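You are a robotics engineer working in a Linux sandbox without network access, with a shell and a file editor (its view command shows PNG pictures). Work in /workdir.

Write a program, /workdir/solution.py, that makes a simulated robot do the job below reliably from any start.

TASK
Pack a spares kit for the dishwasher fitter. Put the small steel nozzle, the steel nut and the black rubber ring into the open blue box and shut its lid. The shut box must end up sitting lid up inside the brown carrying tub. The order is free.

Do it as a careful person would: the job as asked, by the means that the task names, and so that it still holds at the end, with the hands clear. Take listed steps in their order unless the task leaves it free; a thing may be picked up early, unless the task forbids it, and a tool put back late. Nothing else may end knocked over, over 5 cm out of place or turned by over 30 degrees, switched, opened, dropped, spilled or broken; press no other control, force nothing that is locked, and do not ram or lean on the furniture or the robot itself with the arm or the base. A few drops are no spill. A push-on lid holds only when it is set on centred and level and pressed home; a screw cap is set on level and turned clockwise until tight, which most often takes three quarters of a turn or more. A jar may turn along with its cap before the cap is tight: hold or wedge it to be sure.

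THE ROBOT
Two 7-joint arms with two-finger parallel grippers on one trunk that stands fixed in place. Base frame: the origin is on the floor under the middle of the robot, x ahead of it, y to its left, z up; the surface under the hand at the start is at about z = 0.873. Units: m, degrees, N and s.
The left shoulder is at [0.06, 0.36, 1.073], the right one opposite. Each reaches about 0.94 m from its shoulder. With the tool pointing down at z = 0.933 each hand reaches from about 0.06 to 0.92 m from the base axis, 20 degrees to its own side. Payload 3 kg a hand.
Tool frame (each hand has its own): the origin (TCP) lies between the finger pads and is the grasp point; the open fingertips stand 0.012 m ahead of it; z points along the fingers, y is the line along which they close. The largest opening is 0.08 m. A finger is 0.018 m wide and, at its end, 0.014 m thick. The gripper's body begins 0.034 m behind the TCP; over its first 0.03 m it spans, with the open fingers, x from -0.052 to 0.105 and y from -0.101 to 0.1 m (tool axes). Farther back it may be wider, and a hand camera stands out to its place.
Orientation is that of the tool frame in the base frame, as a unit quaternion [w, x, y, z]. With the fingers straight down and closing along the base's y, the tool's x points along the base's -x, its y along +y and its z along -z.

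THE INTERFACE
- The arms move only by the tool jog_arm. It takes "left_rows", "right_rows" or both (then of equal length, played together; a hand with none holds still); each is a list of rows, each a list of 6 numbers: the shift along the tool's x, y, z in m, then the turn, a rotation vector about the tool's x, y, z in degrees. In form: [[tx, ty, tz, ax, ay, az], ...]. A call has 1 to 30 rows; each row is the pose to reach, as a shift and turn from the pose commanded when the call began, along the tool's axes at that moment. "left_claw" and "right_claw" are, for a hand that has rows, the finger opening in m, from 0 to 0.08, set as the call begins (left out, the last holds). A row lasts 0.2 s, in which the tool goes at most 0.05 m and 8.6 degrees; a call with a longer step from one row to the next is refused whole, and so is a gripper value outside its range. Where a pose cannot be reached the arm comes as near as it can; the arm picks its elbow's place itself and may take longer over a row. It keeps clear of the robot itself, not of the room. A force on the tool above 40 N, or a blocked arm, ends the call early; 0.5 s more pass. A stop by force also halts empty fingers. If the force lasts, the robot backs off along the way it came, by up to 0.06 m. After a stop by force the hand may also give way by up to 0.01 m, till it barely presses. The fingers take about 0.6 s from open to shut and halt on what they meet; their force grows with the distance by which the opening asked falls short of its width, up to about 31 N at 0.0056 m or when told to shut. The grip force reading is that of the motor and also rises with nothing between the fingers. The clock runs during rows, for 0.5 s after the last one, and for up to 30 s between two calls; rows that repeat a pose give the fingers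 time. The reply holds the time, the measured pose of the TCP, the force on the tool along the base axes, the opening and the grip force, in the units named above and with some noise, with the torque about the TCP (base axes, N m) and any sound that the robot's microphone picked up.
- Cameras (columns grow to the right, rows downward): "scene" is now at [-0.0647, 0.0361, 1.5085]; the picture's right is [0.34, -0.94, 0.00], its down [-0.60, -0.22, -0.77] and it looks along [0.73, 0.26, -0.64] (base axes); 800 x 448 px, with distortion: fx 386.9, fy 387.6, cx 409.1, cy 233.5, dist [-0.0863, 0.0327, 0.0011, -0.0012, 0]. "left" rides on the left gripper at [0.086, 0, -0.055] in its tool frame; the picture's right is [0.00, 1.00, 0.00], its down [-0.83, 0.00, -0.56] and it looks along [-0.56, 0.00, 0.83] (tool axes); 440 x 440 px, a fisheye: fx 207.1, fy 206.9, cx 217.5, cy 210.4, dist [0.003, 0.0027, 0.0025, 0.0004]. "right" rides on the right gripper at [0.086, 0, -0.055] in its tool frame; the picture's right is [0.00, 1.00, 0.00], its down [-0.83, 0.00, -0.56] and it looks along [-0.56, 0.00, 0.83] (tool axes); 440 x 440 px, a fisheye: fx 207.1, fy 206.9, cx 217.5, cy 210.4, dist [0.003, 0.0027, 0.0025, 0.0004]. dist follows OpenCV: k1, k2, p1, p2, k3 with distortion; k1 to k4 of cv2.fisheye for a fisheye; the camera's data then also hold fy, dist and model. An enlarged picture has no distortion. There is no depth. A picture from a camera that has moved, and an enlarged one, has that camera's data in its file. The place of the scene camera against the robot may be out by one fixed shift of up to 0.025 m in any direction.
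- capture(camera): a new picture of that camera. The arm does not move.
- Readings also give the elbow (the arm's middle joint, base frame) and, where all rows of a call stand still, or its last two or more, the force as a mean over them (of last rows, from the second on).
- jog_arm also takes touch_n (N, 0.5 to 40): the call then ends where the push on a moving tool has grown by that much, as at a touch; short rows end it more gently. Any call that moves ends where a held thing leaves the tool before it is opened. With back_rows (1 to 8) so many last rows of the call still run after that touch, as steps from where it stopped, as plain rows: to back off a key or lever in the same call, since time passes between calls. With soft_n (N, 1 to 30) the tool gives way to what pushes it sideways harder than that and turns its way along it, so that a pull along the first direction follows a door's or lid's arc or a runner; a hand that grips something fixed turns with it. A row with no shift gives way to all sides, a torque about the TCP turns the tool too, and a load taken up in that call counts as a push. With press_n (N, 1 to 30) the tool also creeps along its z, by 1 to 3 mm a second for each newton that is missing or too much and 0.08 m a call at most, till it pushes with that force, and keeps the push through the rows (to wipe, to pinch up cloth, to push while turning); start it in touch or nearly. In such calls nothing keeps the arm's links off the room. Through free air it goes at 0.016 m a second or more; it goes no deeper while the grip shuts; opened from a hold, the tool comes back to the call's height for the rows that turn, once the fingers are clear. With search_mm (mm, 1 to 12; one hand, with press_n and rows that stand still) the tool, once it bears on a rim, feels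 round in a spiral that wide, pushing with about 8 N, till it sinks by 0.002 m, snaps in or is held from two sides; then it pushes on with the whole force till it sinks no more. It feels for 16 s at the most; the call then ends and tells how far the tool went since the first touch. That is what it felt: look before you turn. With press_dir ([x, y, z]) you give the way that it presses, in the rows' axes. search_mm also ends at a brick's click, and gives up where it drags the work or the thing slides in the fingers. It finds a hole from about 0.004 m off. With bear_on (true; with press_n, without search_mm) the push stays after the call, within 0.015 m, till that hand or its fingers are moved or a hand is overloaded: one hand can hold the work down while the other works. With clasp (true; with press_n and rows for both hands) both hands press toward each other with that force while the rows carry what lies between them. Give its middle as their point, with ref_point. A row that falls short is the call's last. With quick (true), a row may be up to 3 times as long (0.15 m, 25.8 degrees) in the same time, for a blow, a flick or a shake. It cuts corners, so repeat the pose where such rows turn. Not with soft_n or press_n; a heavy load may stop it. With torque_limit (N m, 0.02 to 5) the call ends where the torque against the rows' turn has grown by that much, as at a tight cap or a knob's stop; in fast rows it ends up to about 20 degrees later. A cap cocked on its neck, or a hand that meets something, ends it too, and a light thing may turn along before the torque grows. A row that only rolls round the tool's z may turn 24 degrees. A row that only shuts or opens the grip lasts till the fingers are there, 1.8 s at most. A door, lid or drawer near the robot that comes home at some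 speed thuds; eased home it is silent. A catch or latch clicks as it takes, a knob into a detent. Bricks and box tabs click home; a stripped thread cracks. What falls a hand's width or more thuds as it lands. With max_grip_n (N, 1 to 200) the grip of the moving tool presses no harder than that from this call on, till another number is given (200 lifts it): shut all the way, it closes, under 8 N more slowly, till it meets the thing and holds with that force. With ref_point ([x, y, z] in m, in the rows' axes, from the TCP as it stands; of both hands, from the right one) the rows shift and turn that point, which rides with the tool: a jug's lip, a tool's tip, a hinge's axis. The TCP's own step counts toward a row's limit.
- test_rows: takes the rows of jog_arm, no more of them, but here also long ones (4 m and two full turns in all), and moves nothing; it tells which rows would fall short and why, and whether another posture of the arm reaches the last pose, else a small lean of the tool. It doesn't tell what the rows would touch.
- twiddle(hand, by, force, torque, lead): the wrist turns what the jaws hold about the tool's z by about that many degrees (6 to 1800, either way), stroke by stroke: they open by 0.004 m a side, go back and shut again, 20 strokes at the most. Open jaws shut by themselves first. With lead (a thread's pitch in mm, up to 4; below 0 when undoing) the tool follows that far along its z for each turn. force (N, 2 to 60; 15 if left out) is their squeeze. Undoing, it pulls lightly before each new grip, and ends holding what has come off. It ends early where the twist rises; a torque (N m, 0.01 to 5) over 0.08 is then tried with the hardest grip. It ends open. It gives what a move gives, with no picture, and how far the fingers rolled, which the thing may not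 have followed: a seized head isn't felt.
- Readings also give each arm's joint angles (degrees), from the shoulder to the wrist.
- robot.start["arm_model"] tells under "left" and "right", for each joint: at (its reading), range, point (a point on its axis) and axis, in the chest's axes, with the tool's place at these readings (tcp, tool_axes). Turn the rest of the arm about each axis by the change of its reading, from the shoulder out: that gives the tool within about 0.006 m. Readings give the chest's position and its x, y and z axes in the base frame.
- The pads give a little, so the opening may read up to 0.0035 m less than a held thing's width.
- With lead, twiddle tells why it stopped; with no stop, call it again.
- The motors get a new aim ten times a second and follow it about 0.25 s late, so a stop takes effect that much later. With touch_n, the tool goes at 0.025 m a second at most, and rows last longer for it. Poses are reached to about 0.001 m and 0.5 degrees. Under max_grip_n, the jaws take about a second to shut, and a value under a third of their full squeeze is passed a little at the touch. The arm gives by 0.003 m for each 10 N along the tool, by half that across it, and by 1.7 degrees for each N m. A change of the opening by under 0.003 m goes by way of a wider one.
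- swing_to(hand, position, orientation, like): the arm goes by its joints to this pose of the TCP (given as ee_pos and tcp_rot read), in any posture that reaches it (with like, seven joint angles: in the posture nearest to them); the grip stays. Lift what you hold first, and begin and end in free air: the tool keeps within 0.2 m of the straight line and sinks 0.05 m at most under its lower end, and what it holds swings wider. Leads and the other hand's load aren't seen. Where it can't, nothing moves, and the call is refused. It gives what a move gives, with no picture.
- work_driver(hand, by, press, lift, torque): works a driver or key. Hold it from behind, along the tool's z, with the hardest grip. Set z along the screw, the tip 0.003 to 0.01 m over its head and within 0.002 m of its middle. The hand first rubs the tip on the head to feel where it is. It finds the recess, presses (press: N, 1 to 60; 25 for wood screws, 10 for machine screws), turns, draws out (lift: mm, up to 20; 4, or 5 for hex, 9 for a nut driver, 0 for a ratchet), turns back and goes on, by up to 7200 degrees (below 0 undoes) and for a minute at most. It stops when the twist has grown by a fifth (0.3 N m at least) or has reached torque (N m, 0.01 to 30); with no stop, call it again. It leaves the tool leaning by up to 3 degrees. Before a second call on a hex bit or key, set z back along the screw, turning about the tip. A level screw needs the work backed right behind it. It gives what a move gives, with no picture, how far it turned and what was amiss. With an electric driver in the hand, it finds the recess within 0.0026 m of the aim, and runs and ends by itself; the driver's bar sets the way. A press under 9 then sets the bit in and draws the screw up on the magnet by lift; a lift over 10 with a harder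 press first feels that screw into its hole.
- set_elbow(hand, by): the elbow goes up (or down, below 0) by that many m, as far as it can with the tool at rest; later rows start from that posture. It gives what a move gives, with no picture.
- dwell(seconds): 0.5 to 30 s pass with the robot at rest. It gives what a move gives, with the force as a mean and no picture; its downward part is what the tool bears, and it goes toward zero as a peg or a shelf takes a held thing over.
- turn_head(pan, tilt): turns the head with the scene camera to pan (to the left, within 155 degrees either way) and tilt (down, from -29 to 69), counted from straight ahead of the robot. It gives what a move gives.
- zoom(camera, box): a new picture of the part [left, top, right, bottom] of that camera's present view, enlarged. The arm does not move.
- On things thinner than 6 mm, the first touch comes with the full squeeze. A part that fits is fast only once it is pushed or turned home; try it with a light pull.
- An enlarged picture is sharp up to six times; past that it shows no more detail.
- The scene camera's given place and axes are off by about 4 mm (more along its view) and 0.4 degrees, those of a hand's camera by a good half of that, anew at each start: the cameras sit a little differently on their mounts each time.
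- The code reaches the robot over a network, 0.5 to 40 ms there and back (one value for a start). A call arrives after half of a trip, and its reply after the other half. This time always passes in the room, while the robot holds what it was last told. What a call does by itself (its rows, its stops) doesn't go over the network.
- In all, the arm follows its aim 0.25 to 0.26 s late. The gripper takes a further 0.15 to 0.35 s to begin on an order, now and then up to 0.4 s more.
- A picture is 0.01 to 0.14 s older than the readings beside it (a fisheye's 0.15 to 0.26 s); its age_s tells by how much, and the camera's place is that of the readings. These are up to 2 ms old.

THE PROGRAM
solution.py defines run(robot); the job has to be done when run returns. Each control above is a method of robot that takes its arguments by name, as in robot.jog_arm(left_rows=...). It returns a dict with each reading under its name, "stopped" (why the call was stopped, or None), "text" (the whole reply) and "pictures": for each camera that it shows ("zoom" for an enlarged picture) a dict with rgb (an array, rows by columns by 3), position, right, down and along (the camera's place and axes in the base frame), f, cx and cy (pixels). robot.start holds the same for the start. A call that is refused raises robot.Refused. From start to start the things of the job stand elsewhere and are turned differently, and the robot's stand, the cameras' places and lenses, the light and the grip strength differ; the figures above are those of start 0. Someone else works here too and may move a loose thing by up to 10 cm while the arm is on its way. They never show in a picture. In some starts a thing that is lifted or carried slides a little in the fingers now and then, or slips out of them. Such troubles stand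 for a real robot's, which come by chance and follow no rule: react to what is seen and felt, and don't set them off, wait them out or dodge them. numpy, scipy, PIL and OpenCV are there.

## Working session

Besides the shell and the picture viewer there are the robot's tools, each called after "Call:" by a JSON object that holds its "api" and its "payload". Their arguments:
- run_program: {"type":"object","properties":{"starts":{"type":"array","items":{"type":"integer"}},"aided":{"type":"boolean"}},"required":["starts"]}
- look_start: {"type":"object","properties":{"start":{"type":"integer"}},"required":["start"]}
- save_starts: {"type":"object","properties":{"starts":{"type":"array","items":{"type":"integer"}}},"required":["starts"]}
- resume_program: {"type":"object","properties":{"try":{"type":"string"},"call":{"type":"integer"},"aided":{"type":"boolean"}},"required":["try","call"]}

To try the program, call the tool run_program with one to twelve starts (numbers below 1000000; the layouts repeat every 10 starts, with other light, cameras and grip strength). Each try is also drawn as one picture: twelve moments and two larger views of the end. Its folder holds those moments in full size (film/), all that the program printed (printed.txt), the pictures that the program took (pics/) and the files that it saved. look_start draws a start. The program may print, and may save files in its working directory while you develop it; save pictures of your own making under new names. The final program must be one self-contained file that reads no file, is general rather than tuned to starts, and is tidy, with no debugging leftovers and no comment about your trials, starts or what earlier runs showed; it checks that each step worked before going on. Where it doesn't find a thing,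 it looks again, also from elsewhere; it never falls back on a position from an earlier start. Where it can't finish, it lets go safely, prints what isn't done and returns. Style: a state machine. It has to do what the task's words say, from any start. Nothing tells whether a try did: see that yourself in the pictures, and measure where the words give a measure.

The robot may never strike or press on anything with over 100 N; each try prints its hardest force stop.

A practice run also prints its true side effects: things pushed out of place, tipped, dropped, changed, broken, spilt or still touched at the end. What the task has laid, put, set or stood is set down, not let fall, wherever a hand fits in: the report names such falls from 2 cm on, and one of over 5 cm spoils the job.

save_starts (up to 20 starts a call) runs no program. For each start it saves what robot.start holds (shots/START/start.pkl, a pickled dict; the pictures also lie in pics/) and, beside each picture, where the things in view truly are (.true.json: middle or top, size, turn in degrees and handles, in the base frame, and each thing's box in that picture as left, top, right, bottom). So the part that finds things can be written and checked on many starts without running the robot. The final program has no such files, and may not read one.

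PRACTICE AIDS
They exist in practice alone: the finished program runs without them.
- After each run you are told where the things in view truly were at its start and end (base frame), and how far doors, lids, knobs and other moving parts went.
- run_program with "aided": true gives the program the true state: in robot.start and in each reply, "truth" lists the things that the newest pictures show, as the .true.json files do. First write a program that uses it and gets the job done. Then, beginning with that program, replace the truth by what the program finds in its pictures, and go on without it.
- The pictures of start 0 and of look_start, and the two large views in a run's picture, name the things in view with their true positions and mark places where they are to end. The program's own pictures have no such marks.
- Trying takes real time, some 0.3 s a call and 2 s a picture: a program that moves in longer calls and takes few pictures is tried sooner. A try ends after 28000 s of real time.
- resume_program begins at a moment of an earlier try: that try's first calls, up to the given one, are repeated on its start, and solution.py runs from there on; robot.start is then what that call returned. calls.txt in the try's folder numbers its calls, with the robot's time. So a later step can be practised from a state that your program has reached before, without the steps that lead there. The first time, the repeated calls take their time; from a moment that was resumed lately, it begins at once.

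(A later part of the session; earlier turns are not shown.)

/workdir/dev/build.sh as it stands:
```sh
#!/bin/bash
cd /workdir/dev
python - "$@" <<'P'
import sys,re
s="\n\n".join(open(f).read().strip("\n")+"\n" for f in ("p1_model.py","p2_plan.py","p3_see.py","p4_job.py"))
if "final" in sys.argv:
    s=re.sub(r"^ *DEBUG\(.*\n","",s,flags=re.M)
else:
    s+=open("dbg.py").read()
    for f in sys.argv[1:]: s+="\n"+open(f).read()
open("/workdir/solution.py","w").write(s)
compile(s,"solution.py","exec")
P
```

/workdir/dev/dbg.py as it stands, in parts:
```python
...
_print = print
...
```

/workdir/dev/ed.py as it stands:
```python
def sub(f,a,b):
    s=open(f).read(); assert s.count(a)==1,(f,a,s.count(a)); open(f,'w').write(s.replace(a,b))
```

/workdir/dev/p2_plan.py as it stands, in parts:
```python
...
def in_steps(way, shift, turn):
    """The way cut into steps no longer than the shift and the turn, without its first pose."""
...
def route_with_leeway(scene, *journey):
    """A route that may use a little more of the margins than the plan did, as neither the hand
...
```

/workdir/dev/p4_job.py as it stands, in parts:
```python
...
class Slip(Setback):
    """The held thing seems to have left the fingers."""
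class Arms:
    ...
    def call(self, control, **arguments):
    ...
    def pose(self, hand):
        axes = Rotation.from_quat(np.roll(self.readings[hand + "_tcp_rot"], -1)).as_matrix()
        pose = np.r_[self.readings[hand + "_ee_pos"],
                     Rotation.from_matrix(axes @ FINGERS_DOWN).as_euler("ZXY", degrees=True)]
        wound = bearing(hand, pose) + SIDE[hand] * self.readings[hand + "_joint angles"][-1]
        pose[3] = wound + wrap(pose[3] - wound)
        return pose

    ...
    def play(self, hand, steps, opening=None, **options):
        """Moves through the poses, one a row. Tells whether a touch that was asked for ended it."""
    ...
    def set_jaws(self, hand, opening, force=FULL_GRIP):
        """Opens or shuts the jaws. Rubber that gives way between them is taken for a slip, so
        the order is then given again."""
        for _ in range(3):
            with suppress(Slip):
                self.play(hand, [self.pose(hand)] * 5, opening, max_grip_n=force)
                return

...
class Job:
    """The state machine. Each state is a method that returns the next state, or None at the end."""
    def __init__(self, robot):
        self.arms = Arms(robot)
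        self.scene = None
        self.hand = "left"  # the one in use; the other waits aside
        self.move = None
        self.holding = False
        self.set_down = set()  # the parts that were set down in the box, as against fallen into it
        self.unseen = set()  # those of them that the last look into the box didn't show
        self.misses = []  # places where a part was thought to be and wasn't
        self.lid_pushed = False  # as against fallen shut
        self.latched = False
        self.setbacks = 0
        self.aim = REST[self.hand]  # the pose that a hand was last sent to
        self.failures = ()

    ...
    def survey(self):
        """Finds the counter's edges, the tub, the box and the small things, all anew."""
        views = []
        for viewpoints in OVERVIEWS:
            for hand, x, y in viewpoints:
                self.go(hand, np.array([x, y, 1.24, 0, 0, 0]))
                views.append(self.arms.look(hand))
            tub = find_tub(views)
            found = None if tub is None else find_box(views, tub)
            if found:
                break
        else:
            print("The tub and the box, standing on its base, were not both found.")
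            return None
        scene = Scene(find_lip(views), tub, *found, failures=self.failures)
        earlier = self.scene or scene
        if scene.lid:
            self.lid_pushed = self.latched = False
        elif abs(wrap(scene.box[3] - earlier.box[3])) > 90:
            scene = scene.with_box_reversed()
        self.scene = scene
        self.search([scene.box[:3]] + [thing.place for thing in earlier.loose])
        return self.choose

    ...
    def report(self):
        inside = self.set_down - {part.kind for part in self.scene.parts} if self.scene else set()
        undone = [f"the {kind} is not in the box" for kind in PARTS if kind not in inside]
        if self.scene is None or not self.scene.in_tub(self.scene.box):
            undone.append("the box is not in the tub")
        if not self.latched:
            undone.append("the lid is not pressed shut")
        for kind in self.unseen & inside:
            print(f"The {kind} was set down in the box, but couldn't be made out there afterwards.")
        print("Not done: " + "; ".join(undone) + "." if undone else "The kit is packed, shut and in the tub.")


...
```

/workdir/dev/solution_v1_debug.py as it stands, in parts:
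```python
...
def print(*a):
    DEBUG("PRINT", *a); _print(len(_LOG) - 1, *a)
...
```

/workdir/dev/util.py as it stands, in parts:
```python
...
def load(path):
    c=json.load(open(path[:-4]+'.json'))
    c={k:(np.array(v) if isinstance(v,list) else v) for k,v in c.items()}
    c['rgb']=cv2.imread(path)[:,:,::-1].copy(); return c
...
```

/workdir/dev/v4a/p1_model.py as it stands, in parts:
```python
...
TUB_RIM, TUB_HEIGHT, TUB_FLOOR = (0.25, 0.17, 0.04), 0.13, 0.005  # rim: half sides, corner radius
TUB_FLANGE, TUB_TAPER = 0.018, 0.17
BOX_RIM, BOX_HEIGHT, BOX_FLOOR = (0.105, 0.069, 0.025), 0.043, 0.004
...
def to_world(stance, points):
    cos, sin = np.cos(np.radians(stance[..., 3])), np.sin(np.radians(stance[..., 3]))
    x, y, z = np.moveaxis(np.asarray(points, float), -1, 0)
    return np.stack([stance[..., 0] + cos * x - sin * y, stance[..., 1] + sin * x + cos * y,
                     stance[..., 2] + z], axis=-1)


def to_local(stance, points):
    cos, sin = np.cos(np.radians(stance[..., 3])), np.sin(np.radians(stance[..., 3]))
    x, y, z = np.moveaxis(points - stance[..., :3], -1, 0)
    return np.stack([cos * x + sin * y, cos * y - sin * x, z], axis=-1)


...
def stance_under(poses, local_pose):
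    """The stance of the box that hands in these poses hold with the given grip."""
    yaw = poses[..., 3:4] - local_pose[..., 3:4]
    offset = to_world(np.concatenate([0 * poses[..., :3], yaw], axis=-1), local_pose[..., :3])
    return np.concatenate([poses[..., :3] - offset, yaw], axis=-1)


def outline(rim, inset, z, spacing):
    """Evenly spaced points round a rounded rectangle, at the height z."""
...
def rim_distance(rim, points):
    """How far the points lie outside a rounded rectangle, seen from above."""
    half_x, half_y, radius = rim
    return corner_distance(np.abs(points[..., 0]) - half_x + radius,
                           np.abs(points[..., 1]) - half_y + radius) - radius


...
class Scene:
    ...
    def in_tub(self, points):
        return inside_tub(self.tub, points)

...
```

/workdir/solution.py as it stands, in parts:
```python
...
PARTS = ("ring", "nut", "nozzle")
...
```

Call:
{"api": "run_program", "payload": {"starts": [62], "aided": true}}

```text
start 62: the program ran to its end; ended at 332 s after 127 calls; force stops 0; side effects: staff lunch box was dropped, not set down; lunch box was let fall 10 cm into its place; picture: runs/047_start62/film.png
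truly, at the start (base frame, m): rinse nozzle middle [0.47, 0.05, 0.885], turned -171.0 degrees; lunch box middle [0.718, -0.005, 0.894], turned -68.0 degrees; wash arm nut middle [0.538, -0.097, 0.881], turned 72.0 degrees; drain seal middle [0.632, -0.299, 0.876], turned 143.0 degrees; clearing tub middle [0.666, 0.424, 0.938], turned -74.0 degrees; lunch box lid middle [0.821, 0.038, 0.983], turned to 105.0 degrees (shut 0.0, open 105.0); levelling foot middle [0.774, -0.227, 0.894], turned -90.0 degrees
truly, at the end (base frame, m): rinse nozzle middle [0.767, 0.048, 0.895], turned 2.0 degrees; lunch box middle [0.784, 0.125, 0.931], turned -128.0 degrees; wash arm nut middle [0.797, 0.079, 0.897], turned 66.0 degrees; drain seal middle [0.758, 0.06, 0.895], turned 112.0 degrees; clearing tub middle [0.665, 0.426, 0.938], turned -74.0 degrees; lunch box lid middle [0.896, 0.037, 0.923], turned to 105.0 degrees (shut 0.0, open 105.0)
truly, parts that move: lunch box lid turns from 0 (shut) to 105 (open) degrees: 105 at the start, 61.5 to 105 on the way, 105 at the end
INJECT box [   0.66    0.14    1.07 -104.93    8.79    0.33]
100 carry: injected
125 The tub and the box, standing on its base, were not both found.
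127 Not done: the box is not in the tub; the lid is not pressed shut.
cpu 109 pics 34
```

View /workdir/runs/047_start62/film.png

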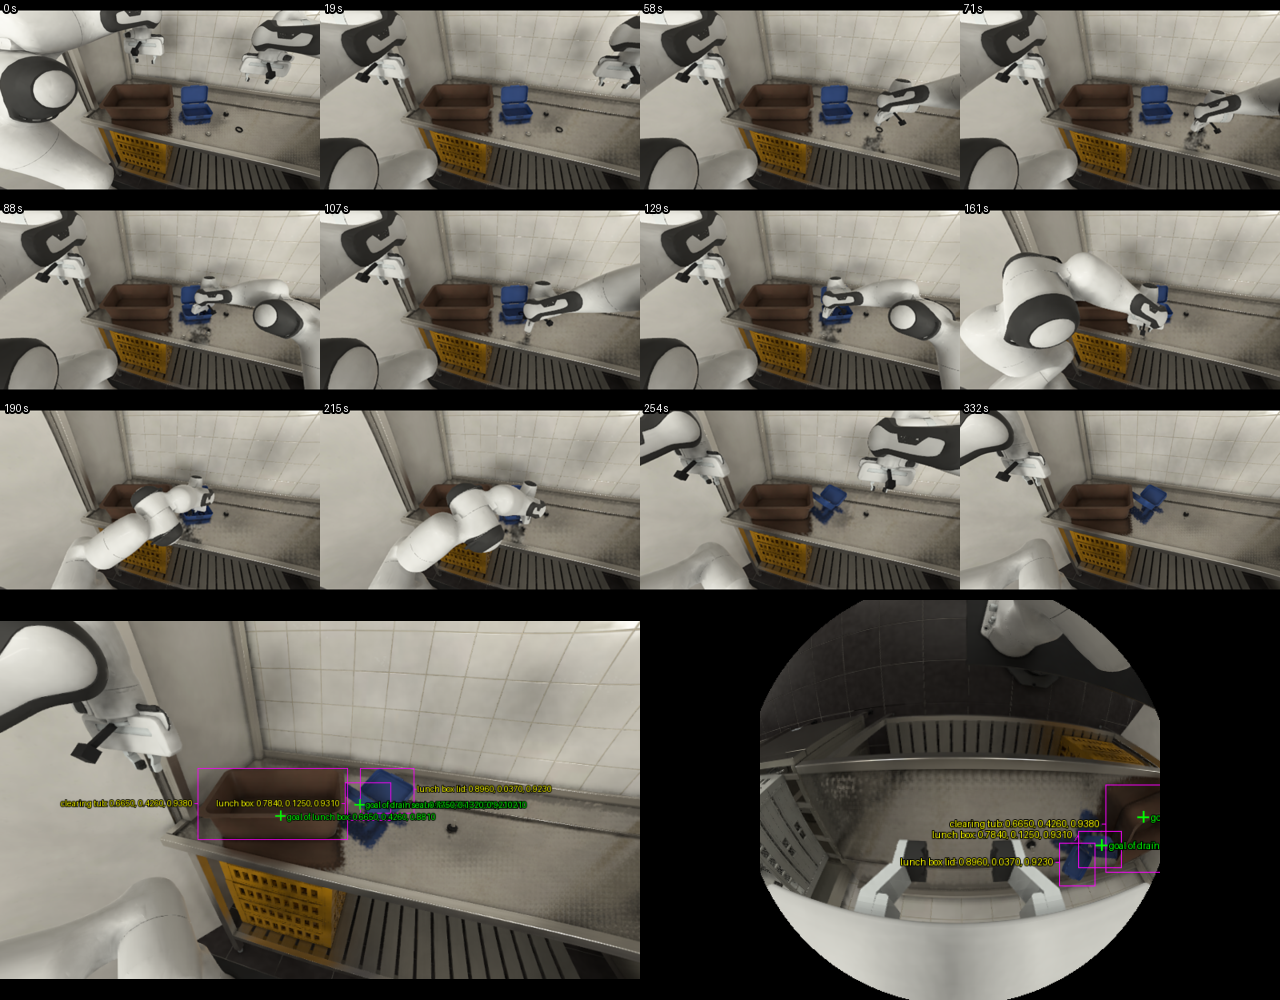

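```bash
cd /workdir; grep -n "^box" runs/047_start62/trace.txt | tail -3 | cut -c1-250; ls runs/047_start62/pics | tail -12
```

```text
140:box 0.078 [0.720 -0.007 0.873 292.8] 105.000
171:box 0.261 [0.854 0.109 0.873 121.7] 105.000 0.282 [0.841 0.103 0.873 120.8] 85.000 0.279 [0.832 0.098 0.873 126.8] 75.000 0.271 [0.820 0.093 0.873 133.3] 65.000 0.336 [0.812 0.081 0.873 315.8] 0.000
183:box 0.304 [0.870 0.110 0.873 131.9] 105.000 0.305 [0.845 0.093 0.873 131.9] 85.000 0.301 [0.835 0.090 0.873 132.8] 75.000 0.292 [0.825 0.085 0.873 139.1] 65.000 0.361 [0.816 0.075 0.873 153.4] 0.000
141_right.json
141_right.png
143_right.json
143_right.png
146_right.json
146_right.png
148_right.json
148_right.png
152_left.json
152_left.png
154_left.json
154_left.png
```

```bash
cd /workdir; python - <<'E'
import glob,re
for f in sorted(glob.glob('runs/*/trace.txt')):
    L=open(f).read().split('\n'); kind=None; t0=None; st=''
    if 'INJECT' in open(f.replace('trace','printed')).read() or 'CYCLE' in open(f.replace('trace','printed')).read(): continue
    last=None
    for l in L:
        if l.startswith('move'): kind=l.split()[2]
        if l.startswith('STATE'): st=l[6:]
        m=re.match(r'\s+(\d+) ([\d.]+) [lr] \[([^\]]*)\].* w ([\d.]+)',l)
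        if m:
            t=float(m[2]); p=[float(x) for x in m[3].split()]
            if st=='grip' and p[2]<0.915: t0=t; p0=p
            last=(t,p)
        if l.startswith('PRINT') and ('left the tool' in l or "didn't come up" in l or 'lost on' in l) and t0:
            print(f.split('/')[1],kind,st,f'dt {last[0]-t0:.1f} dz {last[1][2]-p0[2]:.3f} dxy {((last[1][0]-p0[0])**2+(last[1][1]-p0[1])**2)**.5:.3f}')
E
```

```text
019_start34 box carry dt 4.5 dz 0.160 dxy 0.108
019_start39 ring grip dt 0.0 dz 0.000 dxy 0.000
036_start59 ring put_down dt 8.6 dz 0.065 dxy 0.215
036_start60 ring carry dt 16.7 dz 0.065 dxy 0.208
043_start63 ring carry dt 5.8 dz 0.065 dxy 0.321
043_start65 box carry dt 1.5 dz 0.058 dxy 0.014
043_start73 box carry dt 4.1 dz 0.161 dxy 0.055
044_start75 ring carry dt 3.2 dz 0.137 dxy 0.010
044_start76 box grip dt 2.0 dz 0.059 dxy 0.009
044_start81 ring carry dt 7.0 dz 0.063 dxy 0.325
```

```bash
cd /workdir/dev; cat > x10.py <<'E'
# fault injection: let go of the box while it is over the tub's rim; then stop after the first survey
_travel = Job.travel; _DONE=[]
def _faulty(self, hand, goal, load=None):
    if self.holding and load.kind=='box' and not _DONE and self.scene.in_tub(stance_under(goal,load.box_grip)):
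        a = self.arms
        way = in_steps(route_with_leeway(self.scene, hand, a.pose(hand), goal, load), 0.025, 7)
        st=stance_under(way,load.box_grip)
        d=rim_distance(TUB_RIM,to_local(self.scene.tub,to_world(st[:,None],outline(BOX_RIM,0,0,0.02))))
        over=np.flatnonzero((d.min(1)<0)&(d.max(1)>-TUB_FLANGE))
        n=_RNG[0].choice(over); _DONE.append(1)
        a.play(hand, list(way[:n+1]))
        a.set_jaws(hand, 0.03); a.call('dwell', seconds=1)
        _print('INJECT row',n,'of',len(way),'over rim',over[0],over[-1],'middle outside by',rim_distance(TUB_RIM,to_local(self.scene.tub,st[n,:3])).round(3))
        raise Slip('injected')
    return _travel(self, hand, goal, load)
Job.travel = _faulty
_run0 = _run; _RNG=[]
def _run(robot):
    _RNG.append(np.random.default_rng(int(robot.start['left_ee_pos'][0] * 1e4) + 1))
    _run0(robot)
E
./build.sh x10.py
```

```text
(no output)
```

Call:
{"api": "run_program", "payload": {"starts": [66,67,68,69,72,77,78,79,83,85], "aided": true}}

```text
start 66: the program ran to its end; ended at 338 s after 136 calls; force stops 0; side effects: staff lunch box was dropped, not set down; lunch box was let fall 7 cm into its place; picture: runs/048_start66/film.png
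truly, at the start (base frame, m): rinse nozzle middle [0.574, -0.425, 0.885], turned 12.0 degrees; lunch box middle [0.685, -0.26, 0.894], turned 84.0 degrees; wash arm nut middle [0.441, -0.189, 0.881], turned 0.0 degrees; drain seal middle [0.807, -0.416, 0.876], turned -78.0 degrees; clearing tub middle [0.655, 0.159, 0.938], turned 86.0 degrees; lunch box lid middle [0.574, -0.248, 0.983], turned to 105.0 degrees (shut 0.0, open 105.0)
truly, at the end (base frame, m): rinse nozzle middle [0.652, -0.213, 0.885], turned 37.0 degrees; lunch box middle [0.571, -0.179, 0.974], turned 97.0 degrees; wash arm nut middle [0.585, -1.199, 0.884], turned -80.0 degrees; drain seal middle [0.585, -0.194, 0.879], turned 6.0 degrees; clearing tub middle [0.655, 0.159, 0.938], turned 86.0 degrees; lunch box lid middle [0.579, -0.224, 0.98], turned to -0.0 degrees (shut 0.0, open 105.0)
truly, parts that move: lunch box lid turns from 0 (shut) to 105 (open) degrees: 105 at the start, -0 to 105 on the way, -0 at the end
INJECT row 7 of 24 over rim 6 13 middle outside by 0.057
109 carry: injected
134 The tub and the box, standing on its base, were not both found.
136 Not done: the box is not in the tub; the lid is not pressed shut.
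cpu 104 pics 42

start 67: the program ran to its end; ended at 353 s after 140 calls; force stops 0; side effects: staff lunch box was dropped, not set down; lunch box was let fall 9 cm into its place; picture: runs/048_start67/film.png
truly, at the start (base frame, m): rinse nozzle middle [0.558, -0.194, 0.885], turned -77.0 degrees; lunch box middle [0.761, -0.211, 0.894], turned 177.0 degrees; wash arm nut middle [0.414, -0.145, 0.881], turned -167.0 degrees; drain seal middle [0.57, -0.423, 0.876], turned 85.0 degrees; clearing tub middle [0.624, 0.155, 0.938], turned -8.0 degrees; lunch box lid middle [0.756, -0.323, 0.983], turned to 105.0 degrees (shut 0.0, open 105.0)
truly, at the end (base frame, m): rinse nozzle middle [1.062, -0.38, 0.895], turned 45.0 degrees; lunch box middle [0.743, -0.096, 0.935], turned 171.0 degrees; wash arm nut middle [0.997, -0.265, 0.894], turned 3.0 degrees; drain seal middle [0.809, -0.122, 0.897], turned -19.0 degrees; clearing tub middle [0.626, 0.157, 0.938], turned -7.0 degrees; lunch box lid middle [0.72, -0.234, 0.909], turned to 105.0 degrees (shut 0.0, open 105.0)
truly, parts that move: lunch box lid turns from 0 (shut) to 105 (open) degrees: 105 at the start, 105 to 105 on the way, 105 at the end
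INJECT row 10 of 25 over rim 8 15 middle outside by 0.023
113 carry: injected
138 The tub and the box, standing on its base, were not both found.
140 Not done: the box is not in the tub; the lid is not pressed shut.
cpu 103 pics 44

start 68: the program ran to its end; ended at 439 s after 190 calls; force stops 0; side effects: none; picture: runs/048_start68/film.png
truly, at the start (base frame, m): rinse nozzle middle [0.439, -0.297, 0.885], turned -9.0 degrees; lunch box middle [0.632, -0.222, 0.894], turned 78.0 degrees; wash arm nut middle [0.626, -0.466, 0.881], turned -144.0 degrees; drain seal middle [0.792, -0.39, 0.876], turned 177.0 degrees; clearing tub middle [0.69, 0.2, 0.938], turned -98.0 degrees; lunch box lid middle [0.522, -0.2, 0.983], turned to 105.0 degrees (shut 0.0, open 105.0)
truly, at the end (base frame, m): rinse nozzle middle [0.766, 0.212, 0.894], turned 9.0 degrees; lunch box middle [0.683, 0.181, 0.899], turned -7.0 degrees; wash arm nut middle [0.764, 0.186, 0.89], turned 100.0 degrees; drain seal middle [0.645, 0.168, 0.885], turned 74.0 degrees; clearing tub middle [0.69, 0.2, 0.938], turned -98.0 degrees; lunch box lid middle [0.683, 0.179, 0.945], turned to -0.0 degrees (shut 0.0, open 105.0)
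truly, parts that move: lunch box lid turns from 0 (shut) to 105 (open) degrees: 105 at the start, -0 to 105 on the way, -0 at the end
INJECT row 10 of 23 over rim 7 13 middle outside by -0.007
109 carry: injected
190 The kit is packed, shut and in the tub.
cpu 100 pics 60

start 69: the program ran to its end; ended at 449 s after 191 calls; force stops 0; side effects: none; picture: runs/048_start69/film.png
truly, at the start (base frame, m): rinse nozzle middle [0.468, -0.004, 0.885], turned -125.0 degrees; lunch box middle [0.668, -0.237, 0.894], turned -145.0 degrees; wash arm nut middle [0.474, -0.185, 0.881], turned 169.0 degrees; drain seal middle [0.543, -0.45, 0.876], turned -25.0 degrees; clearing tub middle [0.537, 0.293, 0.938], turned -89.0 degrees; lunch box lid middle [0.733, -0.328, 0.983], turned to 105.0 degrees (shut 0.0, open 105.0)
truly, at the end (base frame, m): rinse nozzle middle [0.517, 0.248, 0.894], turned 106.0 degrees; lunch box middle [0.528, 0.296, 0.899], turned -178.0 degrees; wash arm nut middle [0.554, 0.253, 0.89], turned 165.0 degrees; drain seal middle [0.485, 0.304, 0.885], turned -62.0 degrees; clearing tub middle [0.537, 0.294, 0.938], turned -89.0 degrees; lunch box lid middle [0.528, 0.299, 0.945], turned to -0.0 degrees (shut 0.0, open 105.0)
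truly, parts that move: lunch box lid turns from 0 (shut) to 105 (open) degrees: 105 at the start, -0 to 105 on the way, -0 at the end
INJECT row 15 of 33 over rim 13 20 middle outside by 0.033
103 carry: injected
191 The kit is packed, shut and in the tub.
cpu 99 pics 56

start 72: the program ran to its end; ended at 433 s after 187 calls; force stops 0; side effects: none; picture: runs/048_start72/film.png
truly, at the start (base frame, m): rinse nozzle middle [0.47, 0.05, 0.885], turned -171.0 degrees; lunch box middle [0.718, -0.005, 0.894], turned -68.0 degrees; wash arm nut middle [0.538, -0.097, 0.881], turned 72.0 degrees; drain seal middle [0.632, -0.299, 0.876], turned 143.0 degrees; clearing tub middle [0.666, 0.424, 0.938], turned -74.0 degrees; lunch box lid middle [0.821, 0.037, 0.983], turned to 105.0 degrees (shut 0.0, open 105.0)
truly, at the end (base frame, m): rinse nozzle middle [0.626, 0.266, 0.894], turned -44.0 degrees; lunch box middle [0.693, 0.325, 0.899], turned -164.0 degrees; wash arm nut middle [0.652, 0.265, 0.89], turned 88.0 degrees; drain seal middle [0.653, 0.321, 0.885], turned 49.0 degrees; clearing tub middle [0.666, 0.424, 0.938], turned -74.0 degrees; lunch box lid middle [0.693, 0.328, 0.945], turned to -0.0 degrees (shut 0.0, open 105.0)
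truly, parts that move: lunch box lid turns from 0 (shut) to 105 (open) degrees: 105 at the start, -0 to 105 on the way, -0 at the end
INJECT row 14 of 27 over rim 8 19 middle outside by 0.005
100 carry: injected
187 The kit is packed, shut and in the tub.
cpu 96 pics 56

start 77: the program ran to its end; ended at 458 s after 202 calls; force stops 0; side effects: none; picture: runs/048_start77/film.png
truly, at the start (base frame, m): rinse nozzle middle [0.558, -0.194, 0.885], turned -78.0 degrees; lunch box middle [0.761, -0.211, 0.894], turned 177.0 degrees; wash arm nut middle [0.414, -0.145, 0.881], turned -167.0 degrees; drain seal middle [0.57, -0.423, 0.876], turned 85.0 degrees; clearing tub middle [0.625, 0.155, 0.938], turned -8.0 degrees; lunch box lid middle [0.755, -0.323, 0.983], turned to 105.0 degrees (shut 0.0, open 105.0)
truly, at the end (base frame, m): rinse nozzle middle [0.523, 0.097, 0.929], turned 80.0 degrees; lunch box middle [0.569, 0.066, 0.969], turned -98.0 degrees; wash arm nut middle [0.525, 0.078, 0.947], turned 15.0 degrees; drain seal middle [0.541, 0.106, 0.902], turned -17.0 degrees; clearing tub middle [0.624, 0.155, 0.938], turned -8.0 degrees; lunch box lid middle [0.689, 0.12, 1.024], turned to 105.0 degrees (shut 0.0, open 105.0)
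truly, parts that move: lunch box lid turns from 0 (shut) to 105 (open) degrees: 105 at the start, 105 to 105 on the way, 105 at the end
37 carry: stopped in row 12 (right hand): the held thing left the tool; the commanded pose is now the measured one
INJECT row 15 of 25 over rim 9 15 middle outside by -0.074
175 carry: injected
200 The tub and the box, standing on its base, were not both found.
202 Not done: the lid is not pressed shut.
cpu 134 pics 76

start 78: the program ran to its end; ended at 337 s after 136 calls; force stops 0; side effects: lunch box was let fall 2 cm into its place; picture: runs/048_start78/film.png
truly, at the start (base frame, m): rinse nozzle middle [0.439, -0.297, 0.885], turned -9.0 degrees; lunch box middle [0.632, -0.222, 0.894], turned 78.0 degrees; wash arm nut middle [0.626, -0.466, 0.881], turned -144.0 degrees; drain seal middle [0.792, -0.39, 0.876], turned 177.0 degrees; clearing tub middle [0.69, 0.2, 0.938], turned -98.0 degrees; lunch box lid middle [0.522, -0.2, 0.983], turned to 105.0 degrees (shut 0.0, open 105.0)
truly, at the end (base frame, m): rinse nozzle middle [0.677, -0.041, 1.019], turned 50.0 degrees; lunch box middle [0.653, -0.047, 1.024], turned 80.0 degrees; wash arm nut middle [0.681, -0.002, 1.016], turned -145.0 degrees; drain seal middle [0.666, -0.089, 1.01], turned 160.0 degrees; clearing tub middle [0.69, 0.2, 0.938], turned -98.0 degrees; lunch box lid middle [0.542, -0.028, 1.113], turned to 105.0 degrees (shut 0.0, open 105.0)
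truly, parts that move: lunch box lid turns from 0 (shut) to 105 (open) degrees: 105 at the start, 105 to 105 on the way, 105 at the end
INJECT row 12 of 28 over rim 8 17 middle outside by 0.003
109 carry: injected
134 The tub and the box, standing on its base, were not both found.
136 Not done: the box is not in the tub; the lid is not pressed shut.
cpu 105 pics 43

start 79: the program ran to its end; ended at 635 s after 247 calls; force stops 0; side effects: none; picture: runs/048_start79/film.png
truly, at the start (base frame, m): rinse nozzle middle [0.468, -0.004, 0.885], turned -125.0 degrees; lunch box middle [0.668, -0.237, 0.894], turned -145.0 degrees; wash arm nut middle [0.474, -0.185, 0.881], turned 169.0 degrees; drain seal middle [0.543, -0.45, 0.876], turned -25.0 degrees; clearing tub middle [0.537, 0.293, 0.938], turned -89.0 degrees; lunch box lid middle [0.733, -0.328, 0.983], turned to 105.0 degrees (shut 0.0, open 105.0)
truly, at the end (base frame, m): rinse nozzle middle [0.567, 0.278, 0.892], turned -127.0 degrees; lunch box middle [0.535, 0.293, 0.899], turned -179.0 degrees; wash arm nut middle [0.596, 0.304, 0.89], turned 145.0 degrees; drain seal middle [0.489, 0.301, 0.885], turned 21.0 degrees; clearing tub middle [0.537, 0.293, 0.938], turned -89.0 degrees; lunch box lid middle [0.535, 0.296, 0.945], turned to -0.0 degrees (shut 0.0, open 105.0)
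truly, parts that move: lunch box lid turns from 0 (shut) to 105 (open) degrees: 105 at the start, -0 to 105 on the way, -0 at the end
34 grip: stopped in row 5 (right hand): the held thing left the tool; the commanded pose is now the measured one
59 reach: the box or its lid is not where it should be
INJECT row 7 of 26 over rim 7 15 middle outside by 0.103
166 carry: injected
247 The kit is packed, shut and in the tub.
cpu 151 pics 73

start 83: the program ran to its end; ended at 327 s after 132 calls; force stops 0; side effects: staff lunch box was dropped, not set down; lunch box was let fall 12 cm into its place; picture: runs/048_start83/film.png
truly, at the start (base frame, m): rinse nozzle middle [0.388, -0.007, 0.885], turned -129.0 degrees; lunch box middle [0.685, -0.115, 0.894], turned 44.0 degrees; wash arm nut middle [0.453, -0.111, 0.881], turned 1.0 degrees; drain seal middle [0.586, -0.39, 0.876], turned 72.0 degrees; clearing tub middle [0.555, 0.333, 0.938], turned -107.0 degrees; lunch box lid middle [0.607, -0.035, 0.983], turned to 105.0 degrees (shut 0.0, open 105.0)
truly, at the end (base frame, m): rinse nozzle middle [0.553, 0.216, 0.898], turned -78.0 degrees; lunch box middle [0.587, 0.222, 0.94], turned 73.0 degrees; wash arm nut middle [0.549, 0.177, 0.899], turned -131.0 degrees; drain seal middle [0.582, 0.259, 0.902], turned 87.0 degrees; clearing tub middle [0.555, 0.333, 0.938], turned -107.0 degrees; lunch box lid middle [0.453, 0.262, 0.914], turned to 105.0 degrees (shut 0.0, open 105.0)
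truly, parts that move: lunch box lid turns from 0 (shut) to 105 (open) degrees: 105 at the start, 105 to 105 on the way, 105 at the end
INJECT row 16 of 27 over rim 8 16 middle outside by -0.085
105 carry: injected
130 The tub and the box, standing on its base, were not both found.
132 Not done: the lid is not pressed shut.
cpu 91 pics 40

start 85: the program ran to its end; ended at 546 s after 223 calls; force stops 0; side effects: none; picture: runs/048_start85/film.png
truly, at the start (base frame, m): rinse nozzle middle [0.53, -0.303, 0.885], turned 146.0 degrees; lunch box middle [0.764, -0.236, 0.894], turned 103.0 degrees; wash arm nut middle [0.487, -0.205, 0.881], turned -70.0 degrees; drain seal middle [0.591, -0.456, 0.876], turned -135.0 degrees; clearing tub middle [0.585, 0.318, 0.938], turned -105.0 degrees; lunch box lid middle [0.655, -0.261, 0.983], turned to 105.0 degrees (shut 0.0, open 105.0)
truly, at the end (base frame, m): rinse nozzle middle [0.514, 0.285, 0.897], turned -131.0 degrees; lunch box middle [0.587, 0.32, 0.899], turned -15.0 degrees; wash arm nut middle [0.539, 0.286, 0.89], turned -30.0 degrees; drain seal middle [0.506, 0.313, 0.885], turned 135.0 degrees; clearing tub middle [0.587, 0.322, 0.938], turned -105.0 degrees; lunch box lid middle [0.586, 0.318, 0.945], turned to -0.0 degrees (shut 0.0, open 105.0)
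truly, parts that move: lunch box lid turns from 0 (shut) to 105 (open) degrees: 105 at the start, -0 to 105 on the way, -0 at the end
INJECT row 17 of 39 over rim 16 26 middle outside by 0.082
105 carry: injected
145 inspect: a part that was set down is not to be seen in the box
223 The nozzle was set down in the box, but couldn't be made out there afterwards.
223 The kit is packed, shut and in the tub.
cpu 126 pics 73
```

```bash
cd /workdir/dev; python - <<'E'
import sys; sys.path.insert(0,'.')
from ed import sub
sub('p4_job.py','''            print("The tub and the box, standing on its base, were not both found.")
            return None
''','''            self.scene = None
            return None
''')
sub('p4_job.py','''        inside = self.set_down - {part.kind for part in self.scene.parts} if self.scene else set()
        undone = [f"the {kind} is not in the box" for kind in PARTS if kind not in inside]
        if self.scene is None or not self.scene.in_tub(self.scene.box):
''','''        if self.scene is None:
            print("Not done: the tub and the box, standing on its base, were not both found, so the "
                  "box is not known to be packed, shut or in the tub.")
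            return
        inside = self.set_down - {part.kind for part in self.scene.parts}
        undone = [f"the {kind} is not in the box" for kind in PARTS if kind not in inside]
        if not self.scene.in_tub(self.scene.box):
''')
E
./build.sh final; cd ..; awk 'length>105 {print FILENAME":"NR": "length": "$0}' solution.py | cut -c1-170; python - <<'E'
import ast,re,collections
src=open('/workdir/solution.py').read(); t=ast.parse(src)
names=collections.Counter(re.findall(r'[A-Za-z_]\w*',re.sub(r'""".*?"""|#.*','',src,flags=re.S*0)))
defs=set()
for n in ast.walk(t):
    if isinstance(n,(ast.FunctionDef,ast.ClassDef)): defs.add(n.name)
    if isinstance(n,ast.Name) and isinstance(n.ctx,ast.Store): defs.add(n.id)
    if isinstance(n,ast.Attribute) and isinstance(n.ctx,ast.Store): defs.add(n.attr)
    if isinstance(n,ast.alias): defs.add(n.asname or n.name)
loads=collections.Counter([n.id for n in ast.walk(t) if isinstance(n,ast.Name) and isinstance(n.ctx,ast.Load)]+[n.attr for n in ast.walk(t) if isinstance(n,ast.Attribute) and isinstance(n.ctx,ast.Load)])
print('unused',[d for d in defs if not loads[d]])
for f in ast.walk(t):
    if isinstance(f,ast.FunctionDef):
        st={n.id for n in ast.walk(f) if isinstance(n,ast.Name) and isinstance(n.ctx,ast.Store)}|{a.arg for a in f.args.args}
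        ld={n.id for n in ast.walk(f) if isinstance(n,ast.Name) and isinstance(n.ctx,ast.Load)}
        if st-ld-{'_'}: print(f.name,st-ld-{'_'})
print(len(src.split('\n')), src.count('\n\n\n\n'))
E
```

```text
solution.py:485: 112:     repeats = sum(np.linalg.norm((backed_off(poses, STANDOFF) - failure) / np.repeat([0.03, 30], 3), axis=1) < 1
solution.py:527: 106:                       for x in np.linspace(-0.06, 0.06, 13) for y in (-0.034, -0.022, -0.01, 0.004, 0.018)
solution.py:545: 106:         options += [Transfer(hand, take, leave, load, a + b + np.abs(take - leave)[3:] @ [0.005, 0, 0.15])
solution.py:591: 106:     grips = [([x, y, BOX_HEIGHT - WALL_DEPTH, yaw + flip, -WALL_ROLL if flip else WALL_ROLL, pitch], cost)
solution.py:689: 106:             gaps[free] = np.minimum(gaps[free], clearance(replace(scene, lid=0), hand, poses[free], load))
solution.py:747: 107:         after = replace(scene, box=stance_under(way[-1], load.box_grip), slack=scene.slack - PLACING_ERROR)
solution.py:1032: 109:             weights = ramp(self.light - outside, 0.05, 0.22) * (distance < 0.016) + 1e-3 * (distance < 0.002)
solution.py:1060: 107:         place = view.place(view.pixels(patch.middle_of_lump(place)), scene.level(place) + lift) - lift * UP
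solution.py:1178: 107:         pixels = view.pixels(middle + np.array(list(product((-reach, 0, reach), (-reach, 0, reach), [0]))))
solution.py:1272: 106:             return self.slide_box if not plan_lid_lift(scene) and plan_box_slide(scene) else self.lift_lid
solution.py:1360: 108:         floor = to_world(scene.box, list(product(np.linspace(-0.07, 0.07, 5), (-0.035, 0, 0.035), [0.015])))
solution.py:1478: 106:                     self.scene = self.scene.with_packed(thing) if packed else self.scene.with_loose(thing)
solution.py:1595: 108:         opening = min(max(load.opening + (0.006 if load.part else 0), self.arms.opening(self.hand) + 0.006),
solution.py:1673: 110:         print("Not done: " + "; ".join(undone) + "." if undone else "The kit is packed, shut and in the tub.")
unused ['_', '__init__']
likeliest {'score'}
1678 0
```

```bash
cd /workdir/dev; awk 'length>100 && $0 !~ /^ *DEBUG/ {print FILENAME":"FNR": "$0}' p1_model.py p2_plan.py p3_see.py p4_job.py
```

```text
p1_model.py:34: LID_ANGLES = (LID_OPEN, 85.0, 75.0, 65.0, 0.0)  # near the upright the hinge's friction holds the lid
p1_model.py:185:     return rim_distance(TUB_RIM, to_local(tub, points[..., :3])) < -TUB_FLANGE - TUB_TAPER * TUB_HEIGHT
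p2_plan.py:29:     """A planned move of a part or of the box: the hand's pose where it takes and where it leaves it."""
p2_plan.py:130:     least = min(spare, 0.8 * ends[1], max(clearance(scene, hand, out[None], load)[0] - 0.002, -0.006))
p2_plan.py:160:     """The poses, each also with its yaw a whole turn more and less: the wrist may allow only one."""
p2_plan.py:171:     repeats = sum(np.linalg.norm((backed_off(poses, STANDOFF) - failure) / np.repeat([0.03, 30], 3), axis=1) < 1
p2_plan.py:213:                       for x in np.linspace(-0.06, 0.06, 13) for y in (-0.034, -0.022, -0.01, 0.004, 0.018)
p2_plan.py:218:         poses = with_whole_turns(pose_at(scene.box, spots + [0, 0, pinch_height(pitch), 0, 0, pitch]))
p2_plan.py:219:         drops += best_of(scene.without(part.kind), hand, poses, Load(2 * part.radius, part), 10, misfit)
p2_plan.py:231:         options += [Transfer(hand, take, leave, load, a + b + np.abs(take - leave)[3:] @ [0.005, 0, 0.15])
p2_plan.py:232:                     for (a, take), (b, leave) in product(grips, drops) if abs(take[5] - leave[5]) <= 36]
p2_plan.py:256:     for move in islice((m for m in options if not {m.take.tobytes(), m.leave.tobytes()} & blocked), 12):
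p2_plan.py:277:     grips = [([x, y, BOX_HEIGHT - WALL_DEPTH, yaw + flip, -WALL_ROLL if flip else WALL_ROLL, pitch], cost)
p2_plan.py:283:     """The best grips on the box where it stands: cost, the hand's pose and its pose against the box."""
p2_plan.py:307:     """Free stances for the box on the counter, cheapest near the middle with the lid to the back."""
p2_plan.py:375:             gaps[free] = np.minimum(gaps[free], clearance(replace(scene, lid=0), hand, poses[free], load))
p2_plan.py:386:     shut fingers, or None. The push ends past the angle from which the lid sinks by its own weight."""
p2_plan.py:388:     arcs = np.array([[[*swung([x, HINGE_Y - LID_LENGTH + 0.016, HINGE_Z + side], angle), yaw, 0, pitch]
p2_plan.py:397:     if scene.distance(to_world(scene.box, box_points(LID_OPEN, 0.02)[1])).min() + scene.slack < room:
p2_plan.py:415:     best = [(cost, hand, pose) for hand in SIDE for cost, pose in best_of(shut, hand, poses, Load(0), 4)]
p2_plan.py:431:         way = np.linspace(pose, pose + distance * np.r_[np.cos(angle), np.sin(angle), 0, 0, 0, 0], 12)
p2_plan.py:433:         after = replace(scene, box=stance_under(way[-1], load.box_grip), slack=scene.slack - PLACING_ERROR)
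p3_see.py:6: BODY_EDGE = np.radians(66)  # from the fingers' direction; beyond it the gripper's body is in the way
p3_see.py:48:         red, green, blue = np.moveaxis(np.log(cv2.GaussianBlur(rgb, (0, 0), 0.8) / white + 0.02), -1, 0)
p3_see.py:82:             flat = rays @ np.array([across, np.cross(middle, across)]).T / (1 + rays @ middle)[:, None]
p3_see.py:160:         evidence.append((view, view.blue, (view.usable - view.blue) * (1 - hidden), view.blue.sum()))
p3_see.py:220:         return cv2.warpAffine(image, warp, image.shape, flags=cv2.INTER_LINEAR | cv2.WARP_INVERSE_MAP)
p3_see.py:241:         return (blurred(self.light, 0.005) - np.max(sides, axis=0)) * (1 - blurred(self.coloured, 0.003))
p3_see.py:247:             weights = ramp(self.light - outside, 0.05, 0.22) * (distance < 0.016) + 1e-3 * (distance < 0.002)
p3_see.py:275:         place = view.place(view.pixels(patch.middle_of_lump(place)), scene.level(place) + lift) - lift * UP
p4_job.py:87:         """Brings back the posture that the model assumes; the elbow drifts as the hand moves about."""
p4_job.py:105:         pixels = view.pixels(middle + np.array(list(product((-reach, 0, reach), (-reach, 0, reach), [0]))))
p4_job.py:107:         corner = np.clip((pixels.min(axis=0) + pixels.max(axis=0) - size) / 2, 0, min(view.shape) - size)
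p4_job.py:119: OVERVIEWS = [[("left", 0.56, 0.36), ("left", 0.6, 0.08), ("right", 0.48, -0.16), ("right", 0.6, -0.42)],
p4_job.py:120:              [("right", 0.68, -0.2), ("right", 0.46, -0.52), ("left", 0.46, 0.15), ("left", 0.68, 0.3)]]
p4_job.py:200:             return self.slide_box if not plan_lid_lift(scene) and plan_box_slide(scene) else self.lift_lid
p4_job.py:201:         if scene.lid < LID_OPEN and not (placed and complete) and plan_lid_push(scene, shutting=False):
p4_job.py:288:         """Looks from above whether the box, its lid, what is in it and the tub are as they should be."""
p4_job.py:290:         floor = to_world(scene.box, list(product(np.linspace(-0.07, 0.07, 5), (-0.035, 0, 0.035), [0.015])))
p4_job.py:304:                                     if thing.kind in self.set_down and self.scene.in_box(thing.place)]):
p4_job.py:409:                     self.scene = self.scene.with_packed(thing) if packed else self.scene.with_loose(thing)
p4_job.py:410:                 if not self.scene.lacks(wanted) and not any(map(self.is_doubtful, self.scene.parts)):
p4_job.py:423:                 if 0 < thing.place[0] - self.scene.lip_x < LIP_TO_RAIL and self.misses_at(thing) < 3]
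p4_job.py:516:         """Lowers the held thing by touch to about the pose. The box may have twisted in the fingers,
p4_job.py:517:         so it is settled in a loose grip; the ring is not pressed down, or it may fold round a finger."""
p4_job.py:528:         opening = min(max(load.opening + (0.006 if load.part else 0), self.arms.opening(self.hand) + 0.006),
p4_job.py:595:             print("Not done: the tub and the box, standing on its base, were not both found, so the "
p4_job.py:606:         print("Not done: " + "; ".join(undone) + "." if undone else "The kit is packed, shut and in the tub.")
```

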